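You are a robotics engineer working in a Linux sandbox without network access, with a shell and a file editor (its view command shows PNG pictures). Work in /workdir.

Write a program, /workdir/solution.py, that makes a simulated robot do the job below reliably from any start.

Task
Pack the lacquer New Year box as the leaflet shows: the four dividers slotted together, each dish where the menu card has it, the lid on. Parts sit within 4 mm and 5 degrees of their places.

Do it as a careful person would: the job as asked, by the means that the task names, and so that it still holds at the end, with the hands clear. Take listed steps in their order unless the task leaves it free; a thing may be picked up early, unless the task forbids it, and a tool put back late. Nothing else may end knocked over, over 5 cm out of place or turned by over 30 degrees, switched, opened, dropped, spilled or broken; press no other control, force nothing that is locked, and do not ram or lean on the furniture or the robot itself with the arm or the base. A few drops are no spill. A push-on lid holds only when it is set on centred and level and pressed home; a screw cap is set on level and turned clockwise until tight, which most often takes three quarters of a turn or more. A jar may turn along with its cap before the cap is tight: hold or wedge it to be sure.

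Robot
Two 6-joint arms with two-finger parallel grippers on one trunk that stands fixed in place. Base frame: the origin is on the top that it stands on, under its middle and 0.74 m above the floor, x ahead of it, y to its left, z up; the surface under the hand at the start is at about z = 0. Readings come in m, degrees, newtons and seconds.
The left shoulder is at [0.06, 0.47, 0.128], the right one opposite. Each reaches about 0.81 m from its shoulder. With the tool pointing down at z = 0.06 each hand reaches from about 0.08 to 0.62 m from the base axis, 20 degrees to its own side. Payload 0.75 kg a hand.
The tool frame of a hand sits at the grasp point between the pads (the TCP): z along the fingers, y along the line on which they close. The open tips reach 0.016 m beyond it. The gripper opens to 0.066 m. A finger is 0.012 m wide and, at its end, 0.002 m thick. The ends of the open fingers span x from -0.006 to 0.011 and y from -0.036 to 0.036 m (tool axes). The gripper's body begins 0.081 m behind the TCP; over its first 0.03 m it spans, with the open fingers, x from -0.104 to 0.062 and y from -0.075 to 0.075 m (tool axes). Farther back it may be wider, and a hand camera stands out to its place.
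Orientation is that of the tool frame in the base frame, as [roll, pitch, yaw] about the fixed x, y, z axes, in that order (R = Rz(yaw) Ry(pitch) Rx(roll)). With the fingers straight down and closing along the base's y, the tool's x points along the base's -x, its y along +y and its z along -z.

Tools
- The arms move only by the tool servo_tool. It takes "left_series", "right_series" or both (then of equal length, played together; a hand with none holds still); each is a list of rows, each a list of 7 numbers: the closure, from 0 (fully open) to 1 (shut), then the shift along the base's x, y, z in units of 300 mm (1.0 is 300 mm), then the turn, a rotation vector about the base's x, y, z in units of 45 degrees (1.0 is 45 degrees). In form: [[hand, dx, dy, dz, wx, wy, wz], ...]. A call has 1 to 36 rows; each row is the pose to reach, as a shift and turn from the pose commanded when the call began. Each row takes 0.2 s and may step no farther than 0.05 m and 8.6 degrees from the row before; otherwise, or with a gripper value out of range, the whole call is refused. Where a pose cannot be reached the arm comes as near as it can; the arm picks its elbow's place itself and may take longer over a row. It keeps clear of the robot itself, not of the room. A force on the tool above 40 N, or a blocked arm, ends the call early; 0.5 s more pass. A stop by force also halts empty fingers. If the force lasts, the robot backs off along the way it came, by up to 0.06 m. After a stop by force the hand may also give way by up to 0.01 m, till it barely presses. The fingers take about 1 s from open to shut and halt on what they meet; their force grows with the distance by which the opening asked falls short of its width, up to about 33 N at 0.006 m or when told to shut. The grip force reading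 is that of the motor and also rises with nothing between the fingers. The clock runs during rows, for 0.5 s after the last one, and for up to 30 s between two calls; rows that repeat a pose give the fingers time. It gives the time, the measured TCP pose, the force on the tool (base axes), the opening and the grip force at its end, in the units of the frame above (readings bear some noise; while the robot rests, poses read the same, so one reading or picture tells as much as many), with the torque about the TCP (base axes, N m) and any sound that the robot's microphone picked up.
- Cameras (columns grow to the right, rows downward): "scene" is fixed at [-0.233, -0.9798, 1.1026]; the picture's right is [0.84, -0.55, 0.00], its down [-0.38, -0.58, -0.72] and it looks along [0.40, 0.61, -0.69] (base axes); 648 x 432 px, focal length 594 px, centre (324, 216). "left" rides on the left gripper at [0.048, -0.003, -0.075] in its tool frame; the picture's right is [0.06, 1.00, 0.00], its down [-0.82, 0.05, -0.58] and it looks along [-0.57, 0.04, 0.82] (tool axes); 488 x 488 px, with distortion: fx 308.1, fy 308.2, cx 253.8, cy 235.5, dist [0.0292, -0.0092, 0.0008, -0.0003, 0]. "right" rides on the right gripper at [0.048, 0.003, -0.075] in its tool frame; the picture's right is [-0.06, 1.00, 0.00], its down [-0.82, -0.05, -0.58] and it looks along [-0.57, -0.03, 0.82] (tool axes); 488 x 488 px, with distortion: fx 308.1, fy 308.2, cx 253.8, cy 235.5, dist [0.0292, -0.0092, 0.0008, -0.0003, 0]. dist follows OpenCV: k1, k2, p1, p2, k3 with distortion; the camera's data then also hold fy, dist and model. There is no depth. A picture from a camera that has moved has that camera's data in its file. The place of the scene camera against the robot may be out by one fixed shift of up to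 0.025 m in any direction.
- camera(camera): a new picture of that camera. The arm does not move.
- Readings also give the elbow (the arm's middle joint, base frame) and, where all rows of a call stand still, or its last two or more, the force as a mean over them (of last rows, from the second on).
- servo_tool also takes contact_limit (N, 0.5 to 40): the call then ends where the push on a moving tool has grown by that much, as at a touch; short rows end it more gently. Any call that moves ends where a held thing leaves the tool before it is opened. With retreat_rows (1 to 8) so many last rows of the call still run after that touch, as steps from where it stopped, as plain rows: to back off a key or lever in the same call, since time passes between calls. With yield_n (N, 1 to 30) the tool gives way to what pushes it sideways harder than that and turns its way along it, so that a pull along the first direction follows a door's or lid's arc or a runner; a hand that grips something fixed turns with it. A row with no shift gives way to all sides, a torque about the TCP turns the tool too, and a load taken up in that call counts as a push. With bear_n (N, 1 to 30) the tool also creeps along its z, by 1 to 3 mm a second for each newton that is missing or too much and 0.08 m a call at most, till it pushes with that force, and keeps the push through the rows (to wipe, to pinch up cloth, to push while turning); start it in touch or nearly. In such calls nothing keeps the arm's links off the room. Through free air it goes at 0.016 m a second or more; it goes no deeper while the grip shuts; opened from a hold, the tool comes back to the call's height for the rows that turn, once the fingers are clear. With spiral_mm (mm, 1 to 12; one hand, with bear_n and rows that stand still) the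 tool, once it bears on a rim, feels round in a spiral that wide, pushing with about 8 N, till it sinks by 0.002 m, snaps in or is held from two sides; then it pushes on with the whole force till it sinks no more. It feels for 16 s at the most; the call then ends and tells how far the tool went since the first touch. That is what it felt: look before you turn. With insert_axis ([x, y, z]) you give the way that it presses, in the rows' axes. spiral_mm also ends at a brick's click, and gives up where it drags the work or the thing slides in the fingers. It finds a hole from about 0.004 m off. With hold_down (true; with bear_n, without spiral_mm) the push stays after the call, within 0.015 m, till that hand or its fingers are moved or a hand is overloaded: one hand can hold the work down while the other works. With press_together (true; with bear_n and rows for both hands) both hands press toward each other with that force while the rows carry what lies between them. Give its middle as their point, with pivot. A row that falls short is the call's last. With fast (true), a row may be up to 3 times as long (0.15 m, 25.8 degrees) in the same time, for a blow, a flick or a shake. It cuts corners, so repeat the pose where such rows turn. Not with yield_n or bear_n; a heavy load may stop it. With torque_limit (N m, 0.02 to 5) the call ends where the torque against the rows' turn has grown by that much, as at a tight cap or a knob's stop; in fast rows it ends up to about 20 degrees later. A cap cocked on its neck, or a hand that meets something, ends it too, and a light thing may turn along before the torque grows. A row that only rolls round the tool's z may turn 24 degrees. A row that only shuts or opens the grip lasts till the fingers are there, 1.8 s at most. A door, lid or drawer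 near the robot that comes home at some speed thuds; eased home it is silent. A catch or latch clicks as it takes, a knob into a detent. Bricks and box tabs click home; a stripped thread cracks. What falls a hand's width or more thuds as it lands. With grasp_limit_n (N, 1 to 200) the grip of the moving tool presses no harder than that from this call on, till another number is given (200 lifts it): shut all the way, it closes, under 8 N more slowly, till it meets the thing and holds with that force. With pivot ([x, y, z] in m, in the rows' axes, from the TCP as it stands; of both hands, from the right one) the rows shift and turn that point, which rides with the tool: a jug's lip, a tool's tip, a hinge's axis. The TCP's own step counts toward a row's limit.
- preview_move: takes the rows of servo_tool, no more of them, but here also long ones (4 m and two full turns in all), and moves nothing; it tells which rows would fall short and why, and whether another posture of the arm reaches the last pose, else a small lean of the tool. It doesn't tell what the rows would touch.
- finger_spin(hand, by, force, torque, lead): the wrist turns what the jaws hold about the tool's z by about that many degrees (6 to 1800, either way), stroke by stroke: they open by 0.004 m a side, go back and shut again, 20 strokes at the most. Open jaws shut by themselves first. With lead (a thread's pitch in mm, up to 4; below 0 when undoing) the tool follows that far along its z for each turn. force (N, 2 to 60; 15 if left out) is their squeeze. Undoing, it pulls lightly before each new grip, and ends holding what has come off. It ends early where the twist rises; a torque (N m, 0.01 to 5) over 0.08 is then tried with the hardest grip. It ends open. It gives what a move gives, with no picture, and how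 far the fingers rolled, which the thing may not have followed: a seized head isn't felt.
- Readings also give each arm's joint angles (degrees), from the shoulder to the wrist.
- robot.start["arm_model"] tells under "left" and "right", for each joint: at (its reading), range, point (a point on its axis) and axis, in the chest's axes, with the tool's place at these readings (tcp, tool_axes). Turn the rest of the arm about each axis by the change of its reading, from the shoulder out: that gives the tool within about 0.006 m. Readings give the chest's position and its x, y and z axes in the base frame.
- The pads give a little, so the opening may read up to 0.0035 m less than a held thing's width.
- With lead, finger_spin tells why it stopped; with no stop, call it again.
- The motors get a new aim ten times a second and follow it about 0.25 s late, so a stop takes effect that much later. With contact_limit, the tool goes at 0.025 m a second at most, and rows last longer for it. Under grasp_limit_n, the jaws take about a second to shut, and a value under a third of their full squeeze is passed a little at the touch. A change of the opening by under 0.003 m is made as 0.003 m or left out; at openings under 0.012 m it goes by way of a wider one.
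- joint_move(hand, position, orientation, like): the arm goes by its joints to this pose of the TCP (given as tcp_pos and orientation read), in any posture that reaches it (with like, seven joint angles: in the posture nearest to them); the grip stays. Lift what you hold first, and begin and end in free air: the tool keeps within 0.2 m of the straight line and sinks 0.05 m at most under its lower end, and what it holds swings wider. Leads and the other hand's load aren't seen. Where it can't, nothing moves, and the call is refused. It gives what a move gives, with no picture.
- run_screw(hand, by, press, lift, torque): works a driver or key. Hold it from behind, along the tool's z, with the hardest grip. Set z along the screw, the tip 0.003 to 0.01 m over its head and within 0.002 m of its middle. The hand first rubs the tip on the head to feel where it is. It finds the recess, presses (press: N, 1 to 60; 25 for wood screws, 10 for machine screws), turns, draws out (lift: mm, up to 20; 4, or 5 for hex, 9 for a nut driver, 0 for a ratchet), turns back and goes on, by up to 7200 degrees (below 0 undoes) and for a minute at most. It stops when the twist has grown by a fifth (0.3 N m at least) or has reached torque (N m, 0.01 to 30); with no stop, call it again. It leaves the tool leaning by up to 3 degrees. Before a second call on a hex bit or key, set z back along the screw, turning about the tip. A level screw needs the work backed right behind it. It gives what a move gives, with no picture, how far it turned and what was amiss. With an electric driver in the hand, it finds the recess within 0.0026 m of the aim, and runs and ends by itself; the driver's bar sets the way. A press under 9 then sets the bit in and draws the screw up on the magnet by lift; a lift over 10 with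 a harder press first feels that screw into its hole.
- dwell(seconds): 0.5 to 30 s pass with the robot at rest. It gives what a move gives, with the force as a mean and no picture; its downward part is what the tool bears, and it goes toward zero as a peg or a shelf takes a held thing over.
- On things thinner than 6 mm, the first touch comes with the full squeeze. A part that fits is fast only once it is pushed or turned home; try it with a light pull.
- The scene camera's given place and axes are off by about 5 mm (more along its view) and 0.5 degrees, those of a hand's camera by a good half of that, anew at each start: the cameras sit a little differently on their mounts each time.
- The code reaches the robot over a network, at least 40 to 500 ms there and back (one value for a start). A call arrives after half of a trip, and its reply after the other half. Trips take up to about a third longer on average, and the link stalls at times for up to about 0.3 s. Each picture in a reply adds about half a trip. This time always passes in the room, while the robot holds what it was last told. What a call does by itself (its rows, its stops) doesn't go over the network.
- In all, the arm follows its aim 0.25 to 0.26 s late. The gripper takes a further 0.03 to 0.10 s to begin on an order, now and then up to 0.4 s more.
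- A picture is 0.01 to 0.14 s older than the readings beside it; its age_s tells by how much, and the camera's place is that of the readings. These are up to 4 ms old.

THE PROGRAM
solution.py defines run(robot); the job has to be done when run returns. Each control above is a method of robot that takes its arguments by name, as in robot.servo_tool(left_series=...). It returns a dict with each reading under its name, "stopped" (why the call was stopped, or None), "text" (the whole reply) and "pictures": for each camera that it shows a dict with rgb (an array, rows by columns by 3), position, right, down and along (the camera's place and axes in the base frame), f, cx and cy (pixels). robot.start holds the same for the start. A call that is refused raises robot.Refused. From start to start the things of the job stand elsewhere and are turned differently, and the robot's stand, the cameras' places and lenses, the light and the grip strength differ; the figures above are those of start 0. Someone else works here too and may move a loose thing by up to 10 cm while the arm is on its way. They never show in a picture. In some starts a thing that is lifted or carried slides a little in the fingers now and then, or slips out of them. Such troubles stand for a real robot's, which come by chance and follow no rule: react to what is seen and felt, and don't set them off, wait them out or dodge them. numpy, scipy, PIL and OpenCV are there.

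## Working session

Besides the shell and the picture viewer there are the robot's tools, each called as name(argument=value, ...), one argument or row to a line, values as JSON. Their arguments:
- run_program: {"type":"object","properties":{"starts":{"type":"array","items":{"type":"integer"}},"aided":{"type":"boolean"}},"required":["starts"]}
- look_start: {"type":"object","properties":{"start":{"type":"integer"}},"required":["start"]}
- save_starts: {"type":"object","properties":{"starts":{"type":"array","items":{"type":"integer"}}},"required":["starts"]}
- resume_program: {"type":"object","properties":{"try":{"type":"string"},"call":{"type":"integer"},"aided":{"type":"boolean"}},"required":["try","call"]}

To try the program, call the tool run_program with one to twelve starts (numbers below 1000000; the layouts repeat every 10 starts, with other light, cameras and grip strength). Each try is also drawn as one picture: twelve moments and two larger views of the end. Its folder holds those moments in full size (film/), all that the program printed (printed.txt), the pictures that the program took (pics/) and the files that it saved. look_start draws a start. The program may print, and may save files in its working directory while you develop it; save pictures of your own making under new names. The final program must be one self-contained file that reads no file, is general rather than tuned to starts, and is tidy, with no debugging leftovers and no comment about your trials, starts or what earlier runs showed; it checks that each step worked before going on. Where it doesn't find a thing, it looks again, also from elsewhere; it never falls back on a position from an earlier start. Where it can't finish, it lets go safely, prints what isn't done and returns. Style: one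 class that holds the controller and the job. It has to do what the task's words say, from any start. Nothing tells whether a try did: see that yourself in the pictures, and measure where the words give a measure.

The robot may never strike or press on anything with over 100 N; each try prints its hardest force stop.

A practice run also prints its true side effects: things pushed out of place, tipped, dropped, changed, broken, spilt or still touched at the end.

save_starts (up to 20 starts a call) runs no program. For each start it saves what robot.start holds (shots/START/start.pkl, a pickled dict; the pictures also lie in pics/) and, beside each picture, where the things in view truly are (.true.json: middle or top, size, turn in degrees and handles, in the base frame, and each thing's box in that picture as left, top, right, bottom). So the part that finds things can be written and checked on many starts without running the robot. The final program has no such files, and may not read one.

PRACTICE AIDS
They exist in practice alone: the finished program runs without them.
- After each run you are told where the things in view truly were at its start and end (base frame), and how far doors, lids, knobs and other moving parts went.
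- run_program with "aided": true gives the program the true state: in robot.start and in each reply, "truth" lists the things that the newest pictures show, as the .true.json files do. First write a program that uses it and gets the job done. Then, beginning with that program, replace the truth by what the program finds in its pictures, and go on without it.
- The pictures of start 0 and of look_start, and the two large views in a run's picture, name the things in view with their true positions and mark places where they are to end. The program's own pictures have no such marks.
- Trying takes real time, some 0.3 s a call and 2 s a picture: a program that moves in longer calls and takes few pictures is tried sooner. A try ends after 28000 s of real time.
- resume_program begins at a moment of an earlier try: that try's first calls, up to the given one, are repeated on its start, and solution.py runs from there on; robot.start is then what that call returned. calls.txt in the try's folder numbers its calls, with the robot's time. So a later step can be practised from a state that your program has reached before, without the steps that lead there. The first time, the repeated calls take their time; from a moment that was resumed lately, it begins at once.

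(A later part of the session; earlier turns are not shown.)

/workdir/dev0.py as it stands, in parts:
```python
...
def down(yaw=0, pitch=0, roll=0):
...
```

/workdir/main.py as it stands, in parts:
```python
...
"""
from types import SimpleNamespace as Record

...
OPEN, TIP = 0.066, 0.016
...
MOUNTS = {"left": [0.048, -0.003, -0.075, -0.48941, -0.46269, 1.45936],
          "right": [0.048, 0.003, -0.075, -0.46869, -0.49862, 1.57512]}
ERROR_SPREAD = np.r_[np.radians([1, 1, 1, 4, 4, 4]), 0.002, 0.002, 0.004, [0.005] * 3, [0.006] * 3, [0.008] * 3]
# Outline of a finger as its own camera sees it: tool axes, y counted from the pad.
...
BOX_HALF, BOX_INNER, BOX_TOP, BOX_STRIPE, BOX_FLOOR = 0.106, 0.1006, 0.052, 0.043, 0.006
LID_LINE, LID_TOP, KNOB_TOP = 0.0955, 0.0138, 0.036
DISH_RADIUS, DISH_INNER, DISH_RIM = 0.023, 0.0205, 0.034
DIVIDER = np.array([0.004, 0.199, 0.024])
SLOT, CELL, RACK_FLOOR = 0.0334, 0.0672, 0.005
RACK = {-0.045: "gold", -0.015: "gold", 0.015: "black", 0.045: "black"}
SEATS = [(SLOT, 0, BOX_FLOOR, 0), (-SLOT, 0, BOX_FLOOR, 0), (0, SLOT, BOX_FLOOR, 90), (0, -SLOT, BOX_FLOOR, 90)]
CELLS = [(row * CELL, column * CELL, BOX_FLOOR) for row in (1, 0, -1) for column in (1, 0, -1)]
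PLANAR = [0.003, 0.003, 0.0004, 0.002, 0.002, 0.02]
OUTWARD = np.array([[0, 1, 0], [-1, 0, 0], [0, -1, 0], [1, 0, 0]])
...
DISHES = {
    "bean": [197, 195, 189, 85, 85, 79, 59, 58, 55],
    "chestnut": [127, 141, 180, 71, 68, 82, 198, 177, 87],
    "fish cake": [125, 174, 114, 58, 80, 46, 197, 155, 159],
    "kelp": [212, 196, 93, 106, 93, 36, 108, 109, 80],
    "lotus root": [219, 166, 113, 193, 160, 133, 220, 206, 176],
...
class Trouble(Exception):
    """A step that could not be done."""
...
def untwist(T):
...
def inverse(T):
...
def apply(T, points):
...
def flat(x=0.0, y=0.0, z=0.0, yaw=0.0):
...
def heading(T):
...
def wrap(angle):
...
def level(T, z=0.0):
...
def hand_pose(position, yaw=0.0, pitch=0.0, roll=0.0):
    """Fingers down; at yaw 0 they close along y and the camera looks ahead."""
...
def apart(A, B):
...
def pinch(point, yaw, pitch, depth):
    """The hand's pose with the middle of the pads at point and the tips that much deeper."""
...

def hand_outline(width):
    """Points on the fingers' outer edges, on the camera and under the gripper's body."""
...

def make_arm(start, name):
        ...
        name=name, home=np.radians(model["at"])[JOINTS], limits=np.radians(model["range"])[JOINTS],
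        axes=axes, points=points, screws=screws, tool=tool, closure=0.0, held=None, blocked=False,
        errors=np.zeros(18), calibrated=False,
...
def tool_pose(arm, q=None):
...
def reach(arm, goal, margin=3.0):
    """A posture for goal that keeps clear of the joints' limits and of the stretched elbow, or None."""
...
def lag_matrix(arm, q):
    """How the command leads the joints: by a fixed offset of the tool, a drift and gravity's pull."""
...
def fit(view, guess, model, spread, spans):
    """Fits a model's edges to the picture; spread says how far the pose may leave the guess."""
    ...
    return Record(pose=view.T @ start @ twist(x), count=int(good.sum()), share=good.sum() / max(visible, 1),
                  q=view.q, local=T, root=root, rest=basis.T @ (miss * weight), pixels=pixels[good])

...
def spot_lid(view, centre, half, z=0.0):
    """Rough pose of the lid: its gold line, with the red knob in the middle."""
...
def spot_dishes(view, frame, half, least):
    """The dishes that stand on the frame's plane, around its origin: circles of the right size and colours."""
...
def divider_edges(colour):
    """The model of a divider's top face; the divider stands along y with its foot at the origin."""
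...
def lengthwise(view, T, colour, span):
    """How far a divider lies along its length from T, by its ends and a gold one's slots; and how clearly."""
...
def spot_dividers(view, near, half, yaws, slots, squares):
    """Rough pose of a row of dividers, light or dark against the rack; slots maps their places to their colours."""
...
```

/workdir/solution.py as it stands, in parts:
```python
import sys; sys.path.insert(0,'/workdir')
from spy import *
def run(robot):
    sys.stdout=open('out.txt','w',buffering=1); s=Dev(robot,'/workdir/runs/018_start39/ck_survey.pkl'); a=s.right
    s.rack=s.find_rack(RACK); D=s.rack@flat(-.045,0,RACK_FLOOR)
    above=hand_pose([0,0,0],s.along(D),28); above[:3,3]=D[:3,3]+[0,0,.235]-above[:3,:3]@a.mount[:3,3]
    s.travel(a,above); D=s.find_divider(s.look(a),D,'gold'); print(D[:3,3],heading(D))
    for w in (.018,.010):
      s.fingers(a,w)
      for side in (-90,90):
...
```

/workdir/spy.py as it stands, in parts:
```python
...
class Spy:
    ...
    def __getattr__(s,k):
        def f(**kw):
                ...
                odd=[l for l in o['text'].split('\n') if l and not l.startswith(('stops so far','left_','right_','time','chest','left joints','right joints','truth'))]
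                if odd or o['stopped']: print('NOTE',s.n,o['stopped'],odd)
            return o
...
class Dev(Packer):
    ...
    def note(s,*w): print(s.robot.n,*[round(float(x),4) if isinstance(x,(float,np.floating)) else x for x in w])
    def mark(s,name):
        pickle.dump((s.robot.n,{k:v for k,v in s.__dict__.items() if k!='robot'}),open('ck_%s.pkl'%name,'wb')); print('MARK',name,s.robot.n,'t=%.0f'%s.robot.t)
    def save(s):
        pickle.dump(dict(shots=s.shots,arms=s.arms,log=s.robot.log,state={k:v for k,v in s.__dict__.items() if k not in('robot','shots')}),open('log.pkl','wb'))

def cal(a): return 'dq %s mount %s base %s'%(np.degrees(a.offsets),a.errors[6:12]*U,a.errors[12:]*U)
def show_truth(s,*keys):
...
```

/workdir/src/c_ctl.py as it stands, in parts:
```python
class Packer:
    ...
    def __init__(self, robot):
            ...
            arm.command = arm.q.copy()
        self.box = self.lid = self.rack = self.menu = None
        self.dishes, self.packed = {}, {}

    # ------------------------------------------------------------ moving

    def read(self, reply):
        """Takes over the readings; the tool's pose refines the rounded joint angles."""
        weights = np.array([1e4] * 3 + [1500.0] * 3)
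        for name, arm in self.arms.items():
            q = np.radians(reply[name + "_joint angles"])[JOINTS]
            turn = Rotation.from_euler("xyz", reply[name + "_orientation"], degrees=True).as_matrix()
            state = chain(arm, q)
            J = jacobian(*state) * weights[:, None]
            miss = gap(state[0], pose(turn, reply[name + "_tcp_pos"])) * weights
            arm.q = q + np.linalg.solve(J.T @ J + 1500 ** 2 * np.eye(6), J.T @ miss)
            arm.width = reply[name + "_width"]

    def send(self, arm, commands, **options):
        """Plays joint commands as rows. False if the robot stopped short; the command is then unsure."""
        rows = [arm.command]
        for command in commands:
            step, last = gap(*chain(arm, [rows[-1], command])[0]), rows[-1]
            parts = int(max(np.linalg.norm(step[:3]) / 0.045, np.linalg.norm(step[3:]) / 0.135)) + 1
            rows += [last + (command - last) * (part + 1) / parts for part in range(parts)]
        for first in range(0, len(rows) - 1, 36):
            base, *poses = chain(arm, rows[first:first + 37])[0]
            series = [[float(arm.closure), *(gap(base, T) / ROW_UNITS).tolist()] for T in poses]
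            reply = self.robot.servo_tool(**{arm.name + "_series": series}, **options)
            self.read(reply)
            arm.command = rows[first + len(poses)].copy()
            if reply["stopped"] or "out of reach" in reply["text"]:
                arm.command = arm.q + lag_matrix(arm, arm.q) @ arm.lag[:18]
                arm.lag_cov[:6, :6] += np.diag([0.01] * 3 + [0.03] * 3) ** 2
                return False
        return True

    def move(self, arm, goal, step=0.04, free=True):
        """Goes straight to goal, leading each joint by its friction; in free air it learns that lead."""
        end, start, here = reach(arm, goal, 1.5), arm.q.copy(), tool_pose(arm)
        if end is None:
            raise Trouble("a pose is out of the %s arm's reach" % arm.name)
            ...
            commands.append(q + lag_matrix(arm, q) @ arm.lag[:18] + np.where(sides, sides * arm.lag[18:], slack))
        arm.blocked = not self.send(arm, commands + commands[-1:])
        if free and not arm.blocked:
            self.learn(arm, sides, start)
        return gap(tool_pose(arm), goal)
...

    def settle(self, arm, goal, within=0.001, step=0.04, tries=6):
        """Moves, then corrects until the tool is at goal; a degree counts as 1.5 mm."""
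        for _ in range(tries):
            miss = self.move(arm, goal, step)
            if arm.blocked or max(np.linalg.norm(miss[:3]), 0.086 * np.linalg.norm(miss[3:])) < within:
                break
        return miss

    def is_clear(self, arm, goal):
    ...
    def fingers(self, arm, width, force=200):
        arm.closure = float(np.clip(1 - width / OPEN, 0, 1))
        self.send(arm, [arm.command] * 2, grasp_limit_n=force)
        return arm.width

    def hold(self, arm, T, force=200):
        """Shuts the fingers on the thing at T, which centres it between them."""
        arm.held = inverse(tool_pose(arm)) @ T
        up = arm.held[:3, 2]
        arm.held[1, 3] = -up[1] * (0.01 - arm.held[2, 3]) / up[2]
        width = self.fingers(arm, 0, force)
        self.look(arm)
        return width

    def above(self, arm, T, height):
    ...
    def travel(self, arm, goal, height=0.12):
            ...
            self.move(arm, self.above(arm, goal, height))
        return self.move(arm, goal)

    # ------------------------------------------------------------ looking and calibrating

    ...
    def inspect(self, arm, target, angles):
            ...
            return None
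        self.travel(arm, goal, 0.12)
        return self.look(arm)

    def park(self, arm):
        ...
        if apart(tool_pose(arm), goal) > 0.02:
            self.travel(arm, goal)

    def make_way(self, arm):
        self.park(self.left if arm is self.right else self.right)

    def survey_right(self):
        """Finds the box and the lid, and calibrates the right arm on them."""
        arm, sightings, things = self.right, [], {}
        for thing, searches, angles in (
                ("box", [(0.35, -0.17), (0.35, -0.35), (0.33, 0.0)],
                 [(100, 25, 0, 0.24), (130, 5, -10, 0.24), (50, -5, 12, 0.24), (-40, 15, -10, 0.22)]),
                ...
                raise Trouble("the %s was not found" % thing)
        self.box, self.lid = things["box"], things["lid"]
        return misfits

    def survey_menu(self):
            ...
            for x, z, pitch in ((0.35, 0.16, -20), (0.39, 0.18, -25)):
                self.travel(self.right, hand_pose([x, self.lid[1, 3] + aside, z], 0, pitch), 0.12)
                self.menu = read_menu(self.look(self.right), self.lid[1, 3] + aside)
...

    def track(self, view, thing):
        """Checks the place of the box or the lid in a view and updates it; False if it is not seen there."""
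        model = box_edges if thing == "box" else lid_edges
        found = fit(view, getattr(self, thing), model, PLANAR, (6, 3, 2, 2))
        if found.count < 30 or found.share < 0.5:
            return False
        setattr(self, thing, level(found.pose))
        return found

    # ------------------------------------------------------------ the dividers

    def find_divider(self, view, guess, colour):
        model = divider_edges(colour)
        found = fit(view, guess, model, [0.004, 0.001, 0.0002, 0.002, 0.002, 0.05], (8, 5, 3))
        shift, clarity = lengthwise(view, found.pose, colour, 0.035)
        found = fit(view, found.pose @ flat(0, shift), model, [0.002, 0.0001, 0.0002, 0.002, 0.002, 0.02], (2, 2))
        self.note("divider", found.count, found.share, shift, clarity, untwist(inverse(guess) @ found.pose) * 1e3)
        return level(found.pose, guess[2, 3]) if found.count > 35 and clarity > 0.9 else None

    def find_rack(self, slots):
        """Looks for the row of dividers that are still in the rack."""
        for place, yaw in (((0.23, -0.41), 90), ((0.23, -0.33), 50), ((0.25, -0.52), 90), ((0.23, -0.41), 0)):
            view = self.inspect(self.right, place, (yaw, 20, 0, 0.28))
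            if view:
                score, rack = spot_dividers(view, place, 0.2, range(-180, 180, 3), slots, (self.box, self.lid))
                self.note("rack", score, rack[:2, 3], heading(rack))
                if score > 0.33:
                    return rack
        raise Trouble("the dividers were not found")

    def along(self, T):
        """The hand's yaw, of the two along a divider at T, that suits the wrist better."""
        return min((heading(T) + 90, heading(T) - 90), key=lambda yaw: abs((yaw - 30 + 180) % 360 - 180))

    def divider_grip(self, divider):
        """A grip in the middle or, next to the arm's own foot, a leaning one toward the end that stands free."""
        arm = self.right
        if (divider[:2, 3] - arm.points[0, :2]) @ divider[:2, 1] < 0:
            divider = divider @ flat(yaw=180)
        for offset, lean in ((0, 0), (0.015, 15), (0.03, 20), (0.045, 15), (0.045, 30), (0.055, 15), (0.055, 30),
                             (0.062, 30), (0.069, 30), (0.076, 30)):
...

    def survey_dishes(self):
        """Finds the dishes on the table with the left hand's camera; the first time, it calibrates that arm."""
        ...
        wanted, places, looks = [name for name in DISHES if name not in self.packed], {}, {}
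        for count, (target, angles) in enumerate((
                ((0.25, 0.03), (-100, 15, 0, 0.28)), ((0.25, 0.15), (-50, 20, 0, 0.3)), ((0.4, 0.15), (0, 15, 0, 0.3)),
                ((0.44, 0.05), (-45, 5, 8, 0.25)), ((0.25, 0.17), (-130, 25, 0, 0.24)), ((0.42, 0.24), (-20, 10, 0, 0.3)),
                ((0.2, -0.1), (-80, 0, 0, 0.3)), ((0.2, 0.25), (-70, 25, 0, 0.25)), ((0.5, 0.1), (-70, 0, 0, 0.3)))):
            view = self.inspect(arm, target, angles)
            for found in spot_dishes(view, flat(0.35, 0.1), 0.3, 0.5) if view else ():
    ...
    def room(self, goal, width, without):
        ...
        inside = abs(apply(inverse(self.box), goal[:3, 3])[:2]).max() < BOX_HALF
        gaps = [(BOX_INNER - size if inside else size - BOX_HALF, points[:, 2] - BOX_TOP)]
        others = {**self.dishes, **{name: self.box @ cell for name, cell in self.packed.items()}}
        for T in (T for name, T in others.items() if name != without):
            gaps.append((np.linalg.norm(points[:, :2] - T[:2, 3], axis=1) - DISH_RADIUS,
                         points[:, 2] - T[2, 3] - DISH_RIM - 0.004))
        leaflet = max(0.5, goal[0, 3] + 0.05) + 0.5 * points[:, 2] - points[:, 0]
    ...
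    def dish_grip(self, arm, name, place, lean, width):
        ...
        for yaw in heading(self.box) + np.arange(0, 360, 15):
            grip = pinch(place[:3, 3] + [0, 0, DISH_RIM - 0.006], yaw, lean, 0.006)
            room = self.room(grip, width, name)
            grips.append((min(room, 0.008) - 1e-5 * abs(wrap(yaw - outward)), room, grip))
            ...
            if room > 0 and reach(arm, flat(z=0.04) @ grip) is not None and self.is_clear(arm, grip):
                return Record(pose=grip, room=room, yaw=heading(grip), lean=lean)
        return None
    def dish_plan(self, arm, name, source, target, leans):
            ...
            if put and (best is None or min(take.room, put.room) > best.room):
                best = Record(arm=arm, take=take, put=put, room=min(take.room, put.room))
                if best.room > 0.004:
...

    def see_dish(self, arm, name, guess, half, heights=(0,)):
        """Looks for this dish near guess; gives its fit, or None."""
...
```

```bash
cd /workdir; cp -r src src_018; python3 - <<'E'
import re
s=open('src/c_ctl.py').read()
head=s[:s.index("    # ------------------------------------------------------------ the dividers")]
def rep(a,b):
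    global head
    assert head.count(a)==1,a
    head=head.replace(a,b)
rep('''        self.box = self.lid = self.rack = self.menu = None
        self.dishes, self.packed = {}, {}
''','''        self.box = self.lid = self.rack = self.menu = None
        self.dishes, self.packed = {}, {}

    def work(self):
        """Does the steps in the leaflet's order; if one cannot be done, says what is left."""
        steps = [("find the box and the lid", self.survey_right), ("read the menu card", self.survey_menu)]
        steps += [("fit divider %d" % (number + 1), self.pack_divider, number) for number in range(len(SEATS))]
        steps += [("fill cell %d of the menu card" % (cell + 1), self.pack_dish, cell) for cell in ORDER]
        steps += [("check the dishes", self.check_dishes), ("put the lid on", self.put_lid)]
        try:
            while steps:
                self.attempt(*steps[0][1:])
                self.mark(steps[0][0])  # dev
                del steps[0]
        except (Trouble, self.robot.Refused) as trouble:
            print("Stopped: %s. Not done: %s." % (trouble, ", ".join(step[0] for step in steps)))
        for arm in self.arms.values():
            with suppress(Trouble, self.robot.Refused):
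                self.park(arm)

    def attempt(self, step, *what):
        """Does a step; after trouble it frees the hands and begins that step anew."""
        for left in reversed(range(TRIES)):
            try:
                return step(*what)
            except (Trouble, self.robot.Refused) as trouble:
                self.note("TROUBLE", trouble)
                for arm in self.arms.values():
                    self.let_go(arm)
                if not left:
                    raise trouble

    def let_go(self, arm):
        """Puts a held thing back where it was taken, and brings the empty hand up."""
        with suppress(Trouble):
            if arm.held is not None:
                self.travel(arm, flat(z=0.035) @ arm.taken)
                self.approach(arm, arm.taken, 0.03, 0.018, 0.003)
                self.lower(arm, arm.taken, 0.014, -0.002)
        with suppress(Trouble):
            if arm.held is not None or tool_pose(arm)[2, 3] < 0.11:
                self.release(arm)
''')
rep('''        """Plays joint commands as rows. False if the robot stopped short; the command is then unsure."""''',
'''        """Plays joint commands as rows. False if the arm fell short of them."""''')
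rep('''            if reply["stopped"] or "out of reach" in reply["text"]:
                arm.command = arm.q + lag_matrix(arm, arm.q) @ arm.lag[:18]
                arm.lag_cov[:6, :6] += np.diag([0.01] * 3 + [0.03] * 3) ** 2
                return False
        return True
''','''            short = reply["stopped"] or "out of reach" in reply["text"]
            if short:
                arm.command = arm.q + lag_matrix(arm, arm.q) @ arm.lag[:18]
                arm.lag_cov[:6, :6] += np.diag([0.01] * 3 + [0.03] * 3) ** 2
            if arm.held is not None and ("left the tool" in reply["text"] or arm.width < arm.span / 2):
                arm.held = None
                raise Trouble("a part slipped out of the %s hand" % arm.name)
            if reply["stopped"]:
                raise Trouble("the %s arm met something" % arm.name)
            if short:
                return False
        return True
''')
rep('''        arm.blocked = not self.send(arm, commands + commands[-1:])
        if free and not arm.blocked:
            self.learn''','''        if self.send(arm, commands + commands[-1:]) and free:
            self.learn''')
rep('''    def settle(self, arm, goal, within=0.001, step=0.04, tries=6):
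        """Moves, then corrects until the tool is at goal; a degree counts as 1.5 mm."""
        for _ in range(tries):
            miss = self.move(arm, goal, step)
            if arm.blocked or max(np.linalg.norm(miss[:3]), 0.086 * np.linalg.norm(miss[3:])) < within:
                break
        return miss
''','''    def settle(self, arm, goal, within, step=0.04):
        """Moves, then corrects until the tool is at goal; a degree counts as 1.5 mm."""
        for _ in range(4):
            miss = self.move(arm, goal, step)
            if max(np.linalg.norm(miss[:3]), 0.086 * np.linalg.norm(miss[3:])) < within:
                break
        self.note("settle", _, miss * 1e3)
        if np.linalg.norm(miss[:3]) > 0.006:
            raise Trouble("the %s hand did not get to its place" % arm.name)

    def approach(self, arm, goal, top, bottom, within, radius=0.0):
        """Comes down toward goal in short steps through free air, and again until it keeps to the vertical."""
        for _ in range(4):
            for height in np.linspace(top, bottom, 4):
                miss = self.move(arm, flat(z=height) @ goal, 0.008)
                if miss[2] < -0.008:
                    raise Trouble("something is in the way of the %s hand" % arm.name)
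            self.note("approach", miss * 1e3)
            if np.linalg.norm(miss[:2]) + radius * abs(miss[5]) < within and abs(miss[2]) < 0.0015:
                return

    def lower(self, arm, goal, top, bottom):
        """Lowers the held thing from top to bottom above goal or until it rests; gives the height that it came to."""
        for height in [*np.arange(top, bottom + 0.002, -0.004), bottom]:
            miss = self.move(arm, flat(z=height) @ goal, 0.004, free=False)
            if miss[2] < -0.003:
                break
        self.note("lower", height, miss * 1e3)
        return height - miss[2]

    def press_home(self, arm, goal, top, bottom):
        """Lowers the held thing into its seat; if it rests on an edge, feels around for the way in."""
        middle = goal @ arm.held
        height = self.lower(arm, goal, top, bottom - 0.004)
        for x, y, yaw in WIGGLES:
            if height < bottom + 0.003:
                break
            height = self.lower(arm, middle @ flat(x, y, 0, yaw) @ inverse(arm.held), height - 0.005, bottom - 0.004)
''')
rep('''    def hold(self, arm, T, force=200):
        """Shuts the fingers on the thing at T, which centres it between them."""
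        arm.held = inverse(tool_pose(arm)) @ T
        up = arm.held[:3, 2]
        arm.held[1, 3] = -up[1] * (0.01 - arm.held[2, 3]) / up[2]
        width = self.fingers(arm, 0, force)
        self.look(arm)
        return width
''','''    def hold(self, arm, T, span, force=200):
        """Shuts the fingers on the thing at T, which is span wide and gets centred between them."""
        taken = tool_pose(arm)
        self.fingers(arm, 0, force)
        self.note("width", arm.width)
        if abs(arm.width - span) > 0.0015 + 0.03 * span:
            raise Trouble("the %s hand missed its grip" % arm.name)
        arm.held, arm.span, arm.taken = inverse(taken) @ T, span, taken
        up = arm.held[:3, 2]
        arm.held[1, 3] = -up[1] * (0.01 - arm.held[2, 3]) / up[2]
        self.look(arm)  # dev

    def release(self, arm):
        """Eases off, opens the fingers a little and draws them back along their length."""
        if arm.held is not None:
            self.move(arm, flat(z=-0.001) @ tool_pose(arm), free=False)
        arm.held = None
        self.fingers(arm, max(arm.width + 0.0075, 0.015) if arm.closure == 1 else arm.width)
        for back, step in ((0.02, 0.01), (0.035, 0.04)):
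            goal = tool_pose(arm) @ flat(z=-back)
            self.move(arm, self.above(arm, goal, goal[2, 3]), step)
''')
rep('''        self.send(arm, [arm.command] * 2, grasp_limit_n=force)
        return arm.width
''','''        self.send(arm, [arm.command] * 2, grasp_limit_n=force)
''')
rep('''        return self.move(arm, goal)

''','''        self.move(arm, goal)

''')
rep('''        self.travel(arm, goal, 0.12)
        return self.look(arm)
''','''        self.travel(arm, goal)
        if arm.closure:
            self.fingers(arm, OPEN)
        return self.look(arm)
''')
rep('''        arm, sightings, things = self.right, [], {}
''','''        arm, sightings, things = self.right, [], {}
        self.make_way(arm)
''')
rep('''        self.box, self.lid = things["box"], things["lid"]
        return misfits
''','''        self.note("right", misfits.round(1))
        if (misfits < 8).sum() < 6:
            raise Trouble("the right arm could not be calibrated")
        self.box, self.lid = things["box"], things["lid"]
''')
rep('''self.lid[1, 3] + aside, z], 0, pitch), 0.12)''','''self.lid[1, 3] + aside, z], 0, pitch))''')
head=head[:head.index("    def track(self")]
tail='''    def track(self, view, thing):
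        """Checks the place of the box or the lid in a view and updates it; False if it is not seen there."""
        model = box_edges if thing == "box" else lid_edges
        found = fit(view, getattr(self, thing), model, PLANAR, (6, 3, 2, 2))
        self.note("track", thing, found.count, found.share, untwist(inverse(getattr(self, thing)) @ found.pose)[[0, 1, 5]] * 1e3)
        if found.count < 30 or found.share < 0.5:
            return False
        setattr(self, thing, level(found.pose))
        return True

    def locate(self, thing):
        """A picture of the box or the lid from above; searches for it if it is not where it was."""
        self.make_way(self.right)
        for yaw, pitch, distance in ((45, 5, 0.24), (0, 12, 0.3), (90, 15, 0.28), (45, 5, 0.26)):
            near = getattr(self, thing)
            view = self.inspect(self.right, near[:2, 3], (heading(near) + yaw, pitch, 0, distance))
            if view and self.track(view, thing):
                return view
            found = view and self.find_square(view, thing, near)
            if found:
                self.note("MOVED", thing, untwist(inverse(near) @ found.pose) * 1e3)
                setattr(self, thing, level(found.pose))
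        raise Trouble("the %s was lost from sight" % thing)

    # ------------------------------------------------------------ the dividers

    def find_rack(self, slots):
        """Looks for the row of dividers that are still in the rack."""
        for place, yaw in (((0.23, -0.41), 90), ((0.23, -0.33), 50), ((0.25, -0.52), 90), ((0.23, -0.41), 0)):
            view = self.inspect(self.right, place, (yaw, 20, 0, 0.28))
            if view:
                score, rack = spot_dividers(view, place, 0.2, range(-180, 180, 3), slots, (self.box, self.lid))
                self.note("rack", score, rack[:2, 3], heading(rack))
                if score > 0.33:
                    return rack
        raise Trouble("the dividers were not found")

    def find_divider(self, slots):
        """Measures, from straight above, the first of the dividers that are left in the rack."""
        arm, (at, colour) = self.right, next(iter(slots.items()))
        guess, self.rack = (self.find_rack(slots) if self.rack is None else self.rack) @ flat(at, 0, RACK_FLOOR), None
        above = hand_pose([0, 0, 0], along(guess), 28)
        above[:3, 3] = guess[:3, 3] + [0, 0, 0.235] - above[:3, :3] @ arm.mount[:3, 3]
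        self.travel(arm, above)
        self.fingers(arm, OPEN)
        view, model = self.look(arm), divider_edges(colour)
        found = fit(view, guess, model, [0.004, 0.001, 0.0002, 0.002, 0.002, 0.05], (8, 5, 3))
        shift, clarity = lengthwise(view, found.pose, colour, 0.035)
        found = fit(view, found.pose @ flat(0, shift), model, [0.002, 0.0001, 0.0002, 0.002, 0.002, 0.02], (2, 2))
        self.note("divider", found.count, found.share, shift, clarity, untwist(inverse(guess) @ found.pose) * 1e3)
        if found.count < 35 or clarity < 0.9:
            raise Trouble("a %s divider is not in its place in the rack" % colour)
        self.rack = level(found.pose @ flat(-at))
        return level(found.pose, RACK_FLOOR)

    def divider_grip(self, divider):
        """A grip in the middle or, next to the arm's own foot, one toward an end, leaning outward if need be."""
        arm = self.right
        if (divider[:2, 3] - arm.points[0, :2]) @ divider[:2, 1] < 0:
            divider = divider @ flat(yaw=180)
        grips = [pinch(apply(divider, [0, 0, 0.014]), along(divider), 0, 0.008)]
        grips += [pinch(apply(end, [0, offset, 0.014 + 0.1 * max(offset - 0.02, 0)]), heading(end) + 90 * side,
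                        lean * side, 0.008)
                  for offset, lean in OFF_CENTRE for end in (divider, divider @ flat(yaw=180)) for side in (-1, 1)]
        for grip in grips:
            if self.is_clear(arm, grip):
                self.note("grip", (inverse(divider) @ grip)[1, 3], heading(grip), grip[:3, 2])
                return grip
        raise Trouble("a divider stands too near the arm's foot")

    def take_divider(self, slots):
        arm, divider = self.right, self.find_divider(slots)
        self.fingers(arm, 0.018)
        grip = self.divider_grip(divider)
        outward = grip[:2, 3] - arm.points[0, :2]
        aside = flat(*outward * max(0.24 / np.linalg.norm(outward) - 1, 0), 0.09) @ grip
        self.move(arm, aside)
        self.move(arm, flat(z=0.06) @ grip)
        self.settle(arm, flat(z=0.025) @ grip, 0.0015)
        self.settle(arm, grip, 0.001, 0.01)
        self.hold(arm, divider, DIVIDER_GRIP)
        self.move(arm, flat(z=0.025) @ grip, 0.01)
        self.move(arm, flat(z=0.08) @ grip)
        self.move(arm, aside)

    def set_divider(self, seat):
        """Lowers the held divider into the box askew, so that its ends clear the walls, then squares and seats it."""
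        arm, held = self.right, self.right.held

        def goal(seat, height=0.0, askew=0.0):
            return self.box @ seat @ flat(z=height, yaw=askew) @ inverse(held)

        seats = [T for T in (seat, seat @ flat(yaw=180))
                 if all(reach(arm, goal(T, *stage)) is not None for stage in ((0, 0), (0.04, 0), (0.075, 15)))]
        if not seats:
            raise Trouble("a divider's seat is out of reach")
        seat = min(seats, key=lambda T: abs(wrap(heading(goal(T)) - 45)))
        outline = apply(inverse(held), hand_outline(0) * [1, 0, 1])
        bottom = max(BOX_TOP + 0.002 - BOX_FLOOR - outline[abs(outline[:, 1]) > BOX_INNER - 0.003, 2].min(initial=1), 0)
        self.note("bottom", bottom)
        self.travel(arm, goal(seat, 0.075, 15))
        self.look(arm)  # dev
        self.settle(arm, goal(seat, 0.06, 15), 0.0015)
        self.settle(arm, goal(seat, 0.04, 15), 0.0008, 0.01)
        self.move(arm, goal(seat, 0.04), 0.01)
        self.approach(arm, goal(seat), 0.039, 0.028, 0.001, 0.1)
        self.press_home(arm, goal(seat), 0.024, bottom)
        self.look(arm)  # dev
        self.release(arm)

    def is_seated(self, seat, colour):
        """Whether the divider's top edge runs where it should, seen aslant; an end that sits high shows as a shift."""
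        for yaw in (45, -45, 135):
            view = self.inspect(self.right, (self.box @ seat)[:2, 3], (heading(self.box) + yaw, -15, 0, 0.25))
            if view:
                found = fit(view, self.box @ seat, divider_edges(colour), [0.002, 1e-4, 1e-4, 1e-3, 1e-3, 0.02], (5, 3, 2))
                x, _, _, _, _, turn = untwist(inverse(self.box @ seat) @ found.pose)
                self.note("seated", found.count, found.share, x * 1e3, turn * 1e2)
                if found.count > 25 and found.share > 0.45 and abs(x) + 0.1 * abs(turn) < 0.0028:
                    return True
        return False

    def reseat(self, seat):
        """Takes hold of a divider that rests on the box's guides, which lines it up, and presses it down."""
        arm, seat = self.right, self.box @ seat
        grip = pinch(apply(seat, [0, 0, 0.024]), along(seat), 0, 0.004)
        self.travel(arm, flat(z=0.05) @ grip)
        self.fingers(arm, 0.02)
        self.settle(arm, flat(z=0.035) @ grip, 0.0015)
        self.approach(arm, grip, 0.012, 0, 0.001, 0.1)
        self.hold(arm, seat @ flat(z=0.013), DIVIDER_GRIP)
        self.press_home(arm, seat @ inverse(arm.held), 0.009, 0)
        self.release(arm)

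    def pack_divider(self, number):
        seat, slots = flat(*SEATS[number]), dict(list(RACK.items())[number:])
        self.locate("box")
        if self.carried == number:
            self.take_divider(slots)
            self.set_divider(seat)
            self.carried += 1
        else:
            self.reseat(seat)
        self.locate("box")
        if not self.is_seated(seat, next(iter(slots.values()))):
            raise Trouble("a divider is not down in its guides")

    # ------------------------------------------------------------ the dishes

'''
mid=s[s.index("    def survey_dishes(self)"):s.index("    def see_dish(self")]
def rep2(a,b):
    global mid
    assert mid.count(a)==1,a
    mid=mid.replace(a,b)
rep2('''            grip = pinch(place[:3, 3] + [0, 0, DISH_RIM - 0.006], yaw, lean, 0.006)
''','''            grip = dish_pinch(place, yaw, lean)
''')
rep2('''                return Record(pose=grip, room=room, yaw=heading(grip), lean=lean)''','''                return Record(room=room, yaw=heading(grip), lean=lean, width=width)''')
rep2('''        gaps = [(BOX_INNER - size if inside else size - BOX_HALF, points[:, 2] - BOX_TOP)]
''','''        gaps = [(BOX_INNER - size if inside else size - BOX_HALF, points[:, 2] - BOX_TOP)]
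        if inside:
            across = abs(abs(apply(inverse(self.box), points)[:, :2]) - SLOT).min(1) - DIVIDER[0] / 2
            gaps.append((across, points[:, 2] - BOX_FLOOR - DIVIDER[2]))
''')
end='''    def see_dish(self, view, name, near, half):
        """Pose of this dish in the view, within half of near and on the same level; or None."""
        kind = list(DISHES).index(name)
        dishes = [found for found in spot_dishes(view, near, half, 0.3) if found.kinds[kind] < found.kinds.min() + 1]
        found = max(dishes, key=lambda found: found.score - 0.1 * found.kinds[kind], default=None)
        self.note("see", name, *(found and (found.score, found.kinds[kind], found.kinds.min(), untwist(inverse(near) @ found.pose)[:2] * 1e3) or ()))
        return found and level(found.pose, near[2, 3])

    def follow_dish(self, arm, name, within):
        """Measures a dish again from where the hand is; trouble if it is not within that distance of its last place."""
        before = self.dishes.pop(name)
        place = self.see_dish(self.look(arm), name, before, 0.035)
        if place is not None:
            self.dishes[name] = place
        if place is None or apart(place, before) > within:
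            raise Trouble("the %s dish is not where it was" % name)
        return place

    def find_dish(self, name):
        """Searches for a dish on the table, then in the box."""
        self.survey_dishes()
        if name not in self.dishes:
            place = self.see_dish(self.locate("box"), name, self.box @ flat(z=BOX_FLOOR), 0.085)
            if place is None:
                raise Trouble("the %s dish was not found" % name)
            self.dishes[name] = place

    def take_dish(self, arm, name, grip):
        """Closes in on a dish, measuring it anew at each stage, and lifts it."""
        def goal(back):
            return dish_pinch(self.dishes[name], grip.yaw, grip.lean) @ flat(z=-back)

        self.travel(arm, self.above(arm, goal(0.06), goal(0.06)[2, 3]))
        self.fingers(arm, grip.width)
        self.follow_dish(arm, name, 0.012)
        self.settle(arm, goal(0.026), 0.0015)
        self.follow_dish(arm, name, 0.003)
        self.settle(arm, goal(0), 0.0012, 0.015)
        self.hold(arm, self.follow_dish(arm, name, 0.004), DISH_GRIP, 20)
        self.move(arm, self.above(arm, goal(0), 0.08), 0.02)

    def set_dish(self, arm, name, grip, target):
        goal = hand_pose([0, 0, 0], grip.yaw, grip.lean)
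        goal[:3, 3] = target[:3, 3] - (goal @ arm.held)[:3, 3]
        self.travel(arm, self.above(arm, goal, goal[2, 3] + 0.06))
        self.look(arm)  # dev
        self.settle(arm, flat(z=0.035) @ goal, 0.002, 0.02)
        self.approach(arm, goal, 0.028, 0.014, 0.0012)
        self.dishes[name] = target
        self.lower(arm, goal, 0.01, -0.003)
        self.look(arm)  # dev
        self.release(arm)
        self.follow_dish(arm, name, 0.035)

    def plan_dish(self, name, cell):
        """The next move for a dish: to its cell or, if the right arm cannot do that, to a spot between the arms."""
        source = self.dishes[name]
        if np.linalg.norm(source[:2, 3] - self.right.points[0, :2]) < 0.63:
            self.make_way(self.right)
            plan = self.dish_plan(self.right, name, source, cell, (0, -15, 15, -25))
            if plan:
                return plan
        for arm in (self.left, self.right):
            self.make_way(arm)
            for spot in self.free_spots(name):
                plan = self.dish_plan(arm, name, source, spot, (0, -15, -25, -35))
                if plan:
                    return plan
        raise Trouble("there is no room to grip the %s dish" % name)

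    def pack_dish(self, number):
        """Brings the dish that the menu card has at this number into its cell."""
        name, cell = self.menu[number], flat(*CELLS[number])
        for _ in range(5):
            if name not in self.dishes:
                self.find_dish(name)
            if apart(self.dishes[name], self.box @ cell) < 0.0025:
                del self.dishes[name]
                self.packed[name] = cell
                return
            plan = self.plan_dish(name, self.box @ cell)
            self.note("plan", name, plan.arm.name, self.dishes[name][:2, 3], plan.target[:2, 3], plan.take.lean, *[(round(g.yaw), round(float(g.room) * 1e3, 1)) for g in (plan.take, plan.put)])
            self.take_dish(plan.arm, name, plan.take)
            self.set_dish(plan.arm, name, plan.put, plan.target)
            if plan.target[2, 3] > 0:
                self.locate("box")
        raise Trouble("the %s dish is not in its cell" % name)

    def check_dishes(self):
        """Looks over the full box, and sets right any dish that has shifted."""
        for number in ORDER:
            if self.menu[number] not in self.packed:
                self.pack_dish(number)
        view = self.locate("box")
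        for name, cell in list(self.packed.items()):
            place = self.see_dish(view, name, self.box @ cell, 0.02)
            if place is not None and apart(place, self.box @ cell) > 0.003:
                del self.packed[name]
                self.dishes[name] = place
        if self.dishes:
            raise Trouble("a dish has shifted in its cell")

    # ------------------------------------------------------------ the lid

    def lid_on_box(self):
        """The lid's full pose if it lies on the box, else None."""
        for yaw in (45, 0):
            view = self.inspect(self.right, self.box[:2, 3], (heading(self.box) + yaw, 5, 0, 0.28))
            score, guess = spot_lid(view, self.box[:2, 3], 0.2, LID_SEAT) if view else (0, None)
            if score > 0.2 and apart(guess, self.box) < 0.06:
                found = fit(view, guess, lid_edges, [0.01] * 3 + [0.05] * 3, (18, 10, 6, 3, 2, 2))
                self.note("lid on box", score, found.count, found.share, untwist(inverse(self.box @ flat(z=LID_SEAT)) @ found.pose) * 1e3)
                if found.count > 45 and found.share > 0.45:
                    return found.pose
        return None

    def put_lid(self):
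        """Takes the lid by its knob, from the table or from where it lies askew on the box, and seats it."""
        arm = self.right
        self.make_way(arm)
        lid = self.lid_on_box()
        if lid is None:
            self.locate("box")
            self.locate("lid")
            self.travel(arm, flat(z=0.07) @ knob_pinch(self.lid))
            if not self.track(self.look(arm), "lid"):
                raise Trouble("the lid is not where it was")
            lid = self.lid
        grip = knob_pinch(lid)
        self.travel(arm, self.above(arm, grip, grip[2, 3] + 0.05))
        self.fingers(arm, 0.05)
        self.settle(arm, flat(z=0.025) @ grip, 0.0015)
        self.settle(arm, grip, 0.001, 0.015)
        self.hold(arm, level(lid, lid[2, 3]), KNOB_GRIP)
        goal = self.box @ flat(z=LID_SEAT) @ inverse(arm.held)
        clear = goal[2, 3] + 0.035
        self.move(arm, self.above(arm, grip, clear), 0.02)
        self.look(arm)  # dev
        self.move(arm, flat(min(0, goal[0, 3] - grip[0, 3]), 0.2 * (goal[1, 3] - grip[1, 3]), clear - grip[2, 3]) @ grip, 0.02)
        self.move(arm, flat(z=0.035) @ goal, 0.025)
        self.approach(arm, goal, 0.031, 0.019, 0.001, 0.1)
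        self.look(arm)  # dev
        self.press_home(arm, goal, 0.015, 0)
        self.look(arm)  # dev
        self.release(arm)
        lid = self.lid_on_box()
        if lid is None or apply(lid, OUTWARD * BOX_HALF)[:, 2].max() > LID_SEAT + 0.003:
            raise Trouble("the lid does not sit on the box")

    def note(self, *what):  # dev
        pass  # dev


def run(robot):
    Packer(robot).work()
'''
rep2('''                best = Record(arm=arm, take=take, put=put, room=min(take.room, put.room))''','''                best = Record(arm=arm, take=take, put=put, target=target, room=min(take.room, put.room))''')
head=head.replace("self.dishes, self.packed = {}, {}","self.carried, self.dishes, self.packed = 0, {}, {}")
open('src/c_ctl.py','w').write(head+tail+mid+end)

g=open('src/a_geom.py').read()
g=g.replace('from types import','from contextlib import suppress\nfrom types import')
g=g.replace('LID_LINE, LID_TOP, KNOB_TOP = 0.0955, 0.0138, 0.036','LID_LINE, LID_TOP, KNOB_TOP, LID_SEAT = 0.0955, 0.0138, 0.036, 0.046')
g=g.replace('PLANAR =','''ORDER = (2, 1, 0, 5, 4, 3, 8, 7, 6)
DIVIDER_GRIP, DISH_GRIP, KNOB_GRIP = 0.0032, 0.0447, 0.031
# Grips on a divider that the arm's own foot forces off its middle: distance from the middle, outward lean.
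OFF_CENTRE = ((0.015, 15), (0.03, 20), (0.045, 15), (0.045, 30), (0.055, 15), (0.055, 30), (0.062, 30), (0.069, 15),
              (0.069, 30), (0.076, 15), (0.076, 30), (0.083, 15))
WIGGLES = ((0, 0, 1.2), (0, 0, -1.2), (0.002, 0.001, 0), (-0.002, -0.001, 0), (0.001, -0.002, 2), (-0.001, 0.002, -2))
TRIES = 6
PLANAR =''')
g=g.replace('def hand_outline','''def dish_pinch(dish, yaw, lean):
    return pinch(dish[:3, 3] + [0, 0, DISH_RIM - 0.007], yaw, lean, 0.008)


def knob_pinch(lid):
    return pinch(apply(lid, [0, 0, KNOB_TOP - 0.008]), heading(lid) + 45, 0, 0.01)


def along(divider):
    """The hand's yaw, of the two along a divider, that suits the wrist better."""
    return min((heading(divider) + 90, heading(divider) - 90), key=lambda yaw: abs(wrap(yaw - 30)))


def hand_outline''')
g=g.replace("closure=0.0, held=None, blocked=False,","closure=0.0, held=None, span=0.0, taken=None,")
open('src/a_geom.py','w').write(g)
E
cat > build.sh <<'E'
cat /workdir/src/[a-z]_*.py > /workdir/main.py
python3 - <<'P'
import re
L=[l for l in open('/workdir/main.py') if not l.rstrip().endswith('# dev') and not l.strip().startswith('self.note(')]
s=''.join(L).replace(', pixels=pixels[good])',')')
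s=re.sub(r'\n{4,}','\n\n\n',s)
open('/workdir/final.py','w').write(s)
P
E
sh build.sh; python3 -c "import main, final"; python3 -m pyflakes final.py 2>/dev/null; awk 'length>120' final.py | cut -c1-150
```

```text
                T[:3, 3] = target - T[:3, :3] @ (np.array([-0.4, 0, 0.917]) * (distance + further) + MOUNTS[arm.name][:3])
                found = fit(view, self.box @ seat, divider_edges(colour), [0.002, 1e-4, 1e-4, 1e-3, 1e-3, 0.02], (5, 3, 2))
                ((0.44, 0.05), (-45, 5, 8, 0.25)), ((0.25, 0.17), (-130, 25, 0, 0.24)), ((0.42, 0.24), (-20, 10, 0, 0.3)),
        self.move(arm, flat(min(0, goal[0, 3] - grip[0, 3]), 0.2 * (goal[1, 3] - grip[1, 3]), clear - grip[2, 3]) @ grip, 0.02)
```

```bash
cd /workdir; cat > ed.py <<'E'
def edit(f,*pairs):
    p='/workdir/src/'+f; s=open(p).read()
    for a,b in zip(pairs[::2],pairs[1::2]):
        assert s.count(a)==1,(s.count(a),a)
        s=s.replace(a,b)
    open(p,'w').write(s)
E
python3 - <<'E'
from ed import edit
edit('c_ctl.py',
'''        """Puts a held thing back where it was taken, and brings the empty hand up."""
        with suppress(Trouble):
            if arm.held is not None:
''','''        """Puts a thing that is held in the air back where it was taken, and brings the empty hand up."""
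        with suppress(Trouble):
            if arm.held is not None and arm.taken is not None:
''',
'''        for height in [*np.arange(top, bottom + 0.002''','''        arm.taken = None
        for height in [*np.arange(top, bottom + 0.002''',
'''        self.fingers(arm, max(arm.width + 0.0075, 0.015) if arm.closure == 1 else arm.width)
''','''        if arm.closure == 1:
            self.fingers(arm, max(arm.width + 0.0075, 0.015))
''',
'''        bottom = max(BOX_TOP + 0.002 - BOX_FLOOR - outline[abs(outline[:, 1]) > BOX_INNER - 0.003, 2].min(initial=1), 0)
''','''        over_wall = outline[abs(outline[:, 1]) > BOX_INNER - 0.002, 2].min(initial=1)
        bottom = max(BOX_TOP + 0.005 - BOX_FLOOR - over_wall, 0)
''',
'''        self.press_home(arm, goal(seat), 0.024, bottom)
''','''        self.dividers += 1
        self.press_home(arm, goal(seat), 0.024, bottom)
''',
'''        if self.carried == number:
            self.take_divider(slots)
            self.set_divider(seat)
            self.carried += 1
''','''        if self.dividers == number:
            self.take_divider(slots)
            self.set_divider(seat)
''',
"self.carried, self.dishes, self.packed = 0, {}, {}","self.dividers, self.dishes, self.packed, self.covered = 0, {}, {}, False",
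'''        lid = self.lid_on_box()
        if lid is None:
            self.locate("box")
''','''        lid = self.lid_on_box() if self.covered else None
        if lid is None:
            self.locate("box")
''',
'''        self.look(arm)  # dev
        self.move(arm, flat(min(0, goal[0, 3] - grip[0, 3]), 0.2 * (goal[1, 3] - grip[1, 3]), clear - grip[2, 3]) @ grip, 0.02)
''','''        self.look(arm)  # dev
        self.covered, shift = True, goal[:3, 3] - grip[:3, 3]
        self.move(arm, flat(min(shift[0], 0), 0.1 * shift[1], shift[2] + 0.035) @ grip, 0.02)
''',
'''        clear = goal[2, 3] + 0.035
        self.move(arm, self.above(arm, grip, clear), 0.02)
''','''        self.move(arm, self.above(arm, grip, goal[2, 3] + 0.035), 0.02)
''',
'''                T[:3, 3] = target - T[:3, :3] @ (np.array([-0.4, 0, 0.917]) * (distance + further) + MOUNTS[arm.name][:3])
''','''                T[:3, 3] = target - T[:3, :3] @ (SIGHT * (distance + further) + MOUNTS[arm.name][:3])
''',
'''        for yaw in (45, -45, 135):
            view = self.inspect(self.right, (self.box @ seat)[:2, 3], (heading(self.box) + yaw, -15, 0, 0.25))
            if view:
                found = fit(view, self.box @ seat, divider_edges(colour), [0.002, 1e-4, 1e-4, 1e-3, 1e-3, 0.02], (5, 3, 2))
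                x, _, _, _, _, turn = untwist(inverse(self.box @ seat) @ found.pose)
''','''        for yaw in (45, -45, 135):
            view = self.inspect(self.right, seat[:2, 3], (heading(self.box) + yaw, -15, 0, 0.25))
            if view:
                found = fit(view, seat, divider_edges(colour), [0.002, 1e-4, 1e-4, 1e-3, 1e-3, 0.02], (5, 3, 2))
                x, *_, turn = untwist(inverse(seat) @ found.pose)
''',
"        if not self.is_seated(seat, next","        if not self.is_seated(self.box @ seat, next",
'''                ((0.25, 0.03), (-100, 15, 0, 0.28)), ((0.25, 0.15), (-50, 20, 0, 0.3)), ((0.4, 0.15), (0, 15, 0, 0.3)),
                ((0.44, 0.05), (-45, 5, 8, 0.25)), ((0.25, 0.17), (-130, 25, 0, 0.24)), ((0.42, 0.24), (-20, 10, 0, 0.3)),
                ((0.2, -0.1), (-80, 0, 0, 0.3)), ((0.2, 0.25), (-70, 25, 0, 0.25)), ((0.5, 0.1), (-70, 0, 0, 0.3)))):
''','',
"        for count, (target, angles) in enumerate((\n","        for count, (target, angles) in enumerate(TABLE_VIEWS):\n",
'''    def work(self):
        """Does the steps in the leaflet's order; if one cannot be done, says what is left."""
''','''    def work(self):
        """Does the steps in the leaflet's order; if one cannot be done, says what is left."""
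''',
'''        try:
            while steps:
''','''        del steps[:self.skip]  # dev
        try:
            while steps:
''',
"    def note(self, *what):  # dev\n","    skip = 0  # dev\n    def mark(self, *what):  # dev\n        pass  # dev\n    def note(self, *what):  # dev\n")
edit('a_geom.py','ERROR_SPREAD =','SIGHT = np.array([-0.4, 0, 0.917])\nERROR_SPREAD =',
'TRIES = 6\n','''# Views over the dishes' side of the table: the point looked at; yaw, pitch, roll and distance.
TABLE_VIEWS = (
    ((0.25, 0.03), (-100, 15, 0, 0.28)), ((0.25, 0.15), (-50, 20, 0, 0.3)), ((0.4, 0.15), (0, 15, 0, 0.3)),
    ((0.44, 0.05), (-45, 5, 8, 0.25)), ((0.25, 0.17), (-130, 25, 0, 0.24)), ((0.42, 0.24), (-20, 10, 0, 0.3)),
    ((0.2, -0.1), (-80, 0, 0, 0.3)), ((0.2, 0.25), (-70, 25, 0, 0.25)), ((0.5, 0.1), (-70, 0, 0, 0.3)))
TRIES = 6
''')
s=open('spy.py').read()
s=s.replace("""    def mark(s,name):
        pickle.dump((s.robot.n,{k:v for k,v in s.__dict__.items() if k!='robot'}),open('ck_%s.pkl'%name,'wb')); print('MARK',name,s.robot.n,'t=%.0f'%s.robot.t)""",
"""    def mark(s,name):
        s.skip+=1
        pickle.dump((s.robot.n,{k:v for k,v in s.__dict__.items() if k!='robot'}),open('ck_%s.pkl'%('survey' if s.skip==2 else s.skip),'wb')); print('MARK',s.skip,name,s.robot.n,'t=%.0f'%s.robot.t)
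        if 'divider' in name: show_truth(s,'divider')
        if 'check' in name: show_truth(s,'dish')
        if 'lid on' in name: show_truth(s,'lid')""")
s=s.replace("if odd or o['stopped']: print('NOTE',s.n,o['stopped'],odd)","odd=[l for l in odd if 'stops so far' not in l]\n                if odd or o['stopped']: print('NOTE',s.n,odd)")
open('spy.py','w').write(s)
open('dev_solution.py','w').write('''import sys; sys.path.insert(0,'/workdir')
from spy import *
import traceback
def run(robot):
    sys.stdout=open('out.txt','w',buffering=1); s=Dev(robot); t=time.time()
    try: s.work()
    except Exception: traceback.print_exc(file=sys.stdout)
    finally: s.save(); print('WALL',time.time()-t)
''')
E
sh build.sh; cp dev_solution.py solution.py; python3 -c "import main, final"; awk 'length>120' final.py | cut -c1-150; python3 - <<'E'
from main import *
for offset,lean in OFF_CENTRE:
    o=[]
    for side in (-1,1):
        g=pinch([0,offset,0.014+0.1*max(offset-0.02,0)],90*side,lean*side,0.008)
        ol=apply(g,hand_outline(0)*[1,0,1]); w=ol[abs(ol[:,1])>BOX_INNER-.002,2].min(initial=1)
        o.append((round(max(BOX_TOP+.005-BOX_FLOOR-w,0)*1e3,1),round(ol[:,2].min()*1e3,1),round(ol[ol[:,2]<.012,1].max(initial=0)*1e3)))
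    print(offset,lean,o)
E
```

```text
0.015 15 [(0.0, np.float64(4.8), 21), (0.0, np.float64(5.2), 20)]
0.03 20 [(0.0, np.float64(5.6), 36), (0.0, np.float64(6.1), 35)]
0.045 15 [(0.0, np.float64(7.3), 50), (0.0, np.float64(7.7), 49)]
0.045 30 [(np.float64(9.1), np.float64(6.8), 50), (np.float64(11.4), np.float64(7.6), 49)]
0.055 15 [(0.0, np.float64(8.3), 60), (0.0, np.float64(8.7), 59)]
0.055 30 [(np.float64(8.1), np.float64(7.8), 58), (np.float64(10.4), np.float64(8.6), 57)]
0.062 30 [(np.float64(7.4), np.float64(8.5), 65), (np.float64(9.7), np.float64(9.3), 64)]
0.069 15 [(0.0, np.float64(9.7), 72), (0.0, np.float64(10.1), 71)]
0.069 30 [(np.float64(7.3), np.float64(9.2), 72), (np.float64(14.3), np.float64(10.0), 68)]
0.076 15 [(0.0, np.float64(10.4), 79), (np.float64(8.7), np.float64(10.8), 78)]
0.076 30 [(np.float64(15.8), np.float64(9.9), 77), (np.float64(19.7), np.float64(10.7), 75)]
0.083 15 [(np.float64(12.4), np.float64(11.1), 86), (np.float64(18.5), np.float64(11.5), 85)]
```

```bash
cd /workdir; python3 - <<'E'
from ed import edit
edit('c_ctl.py',"outline[abs(outline[:, 1]) > BOX_INNER - 0.002, 2]","outline[abs(abs(outline[:, 1]) - BOX_HALF) < 0.0075, 2]")
E
sh build.sh
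```

```text
(no output)
```

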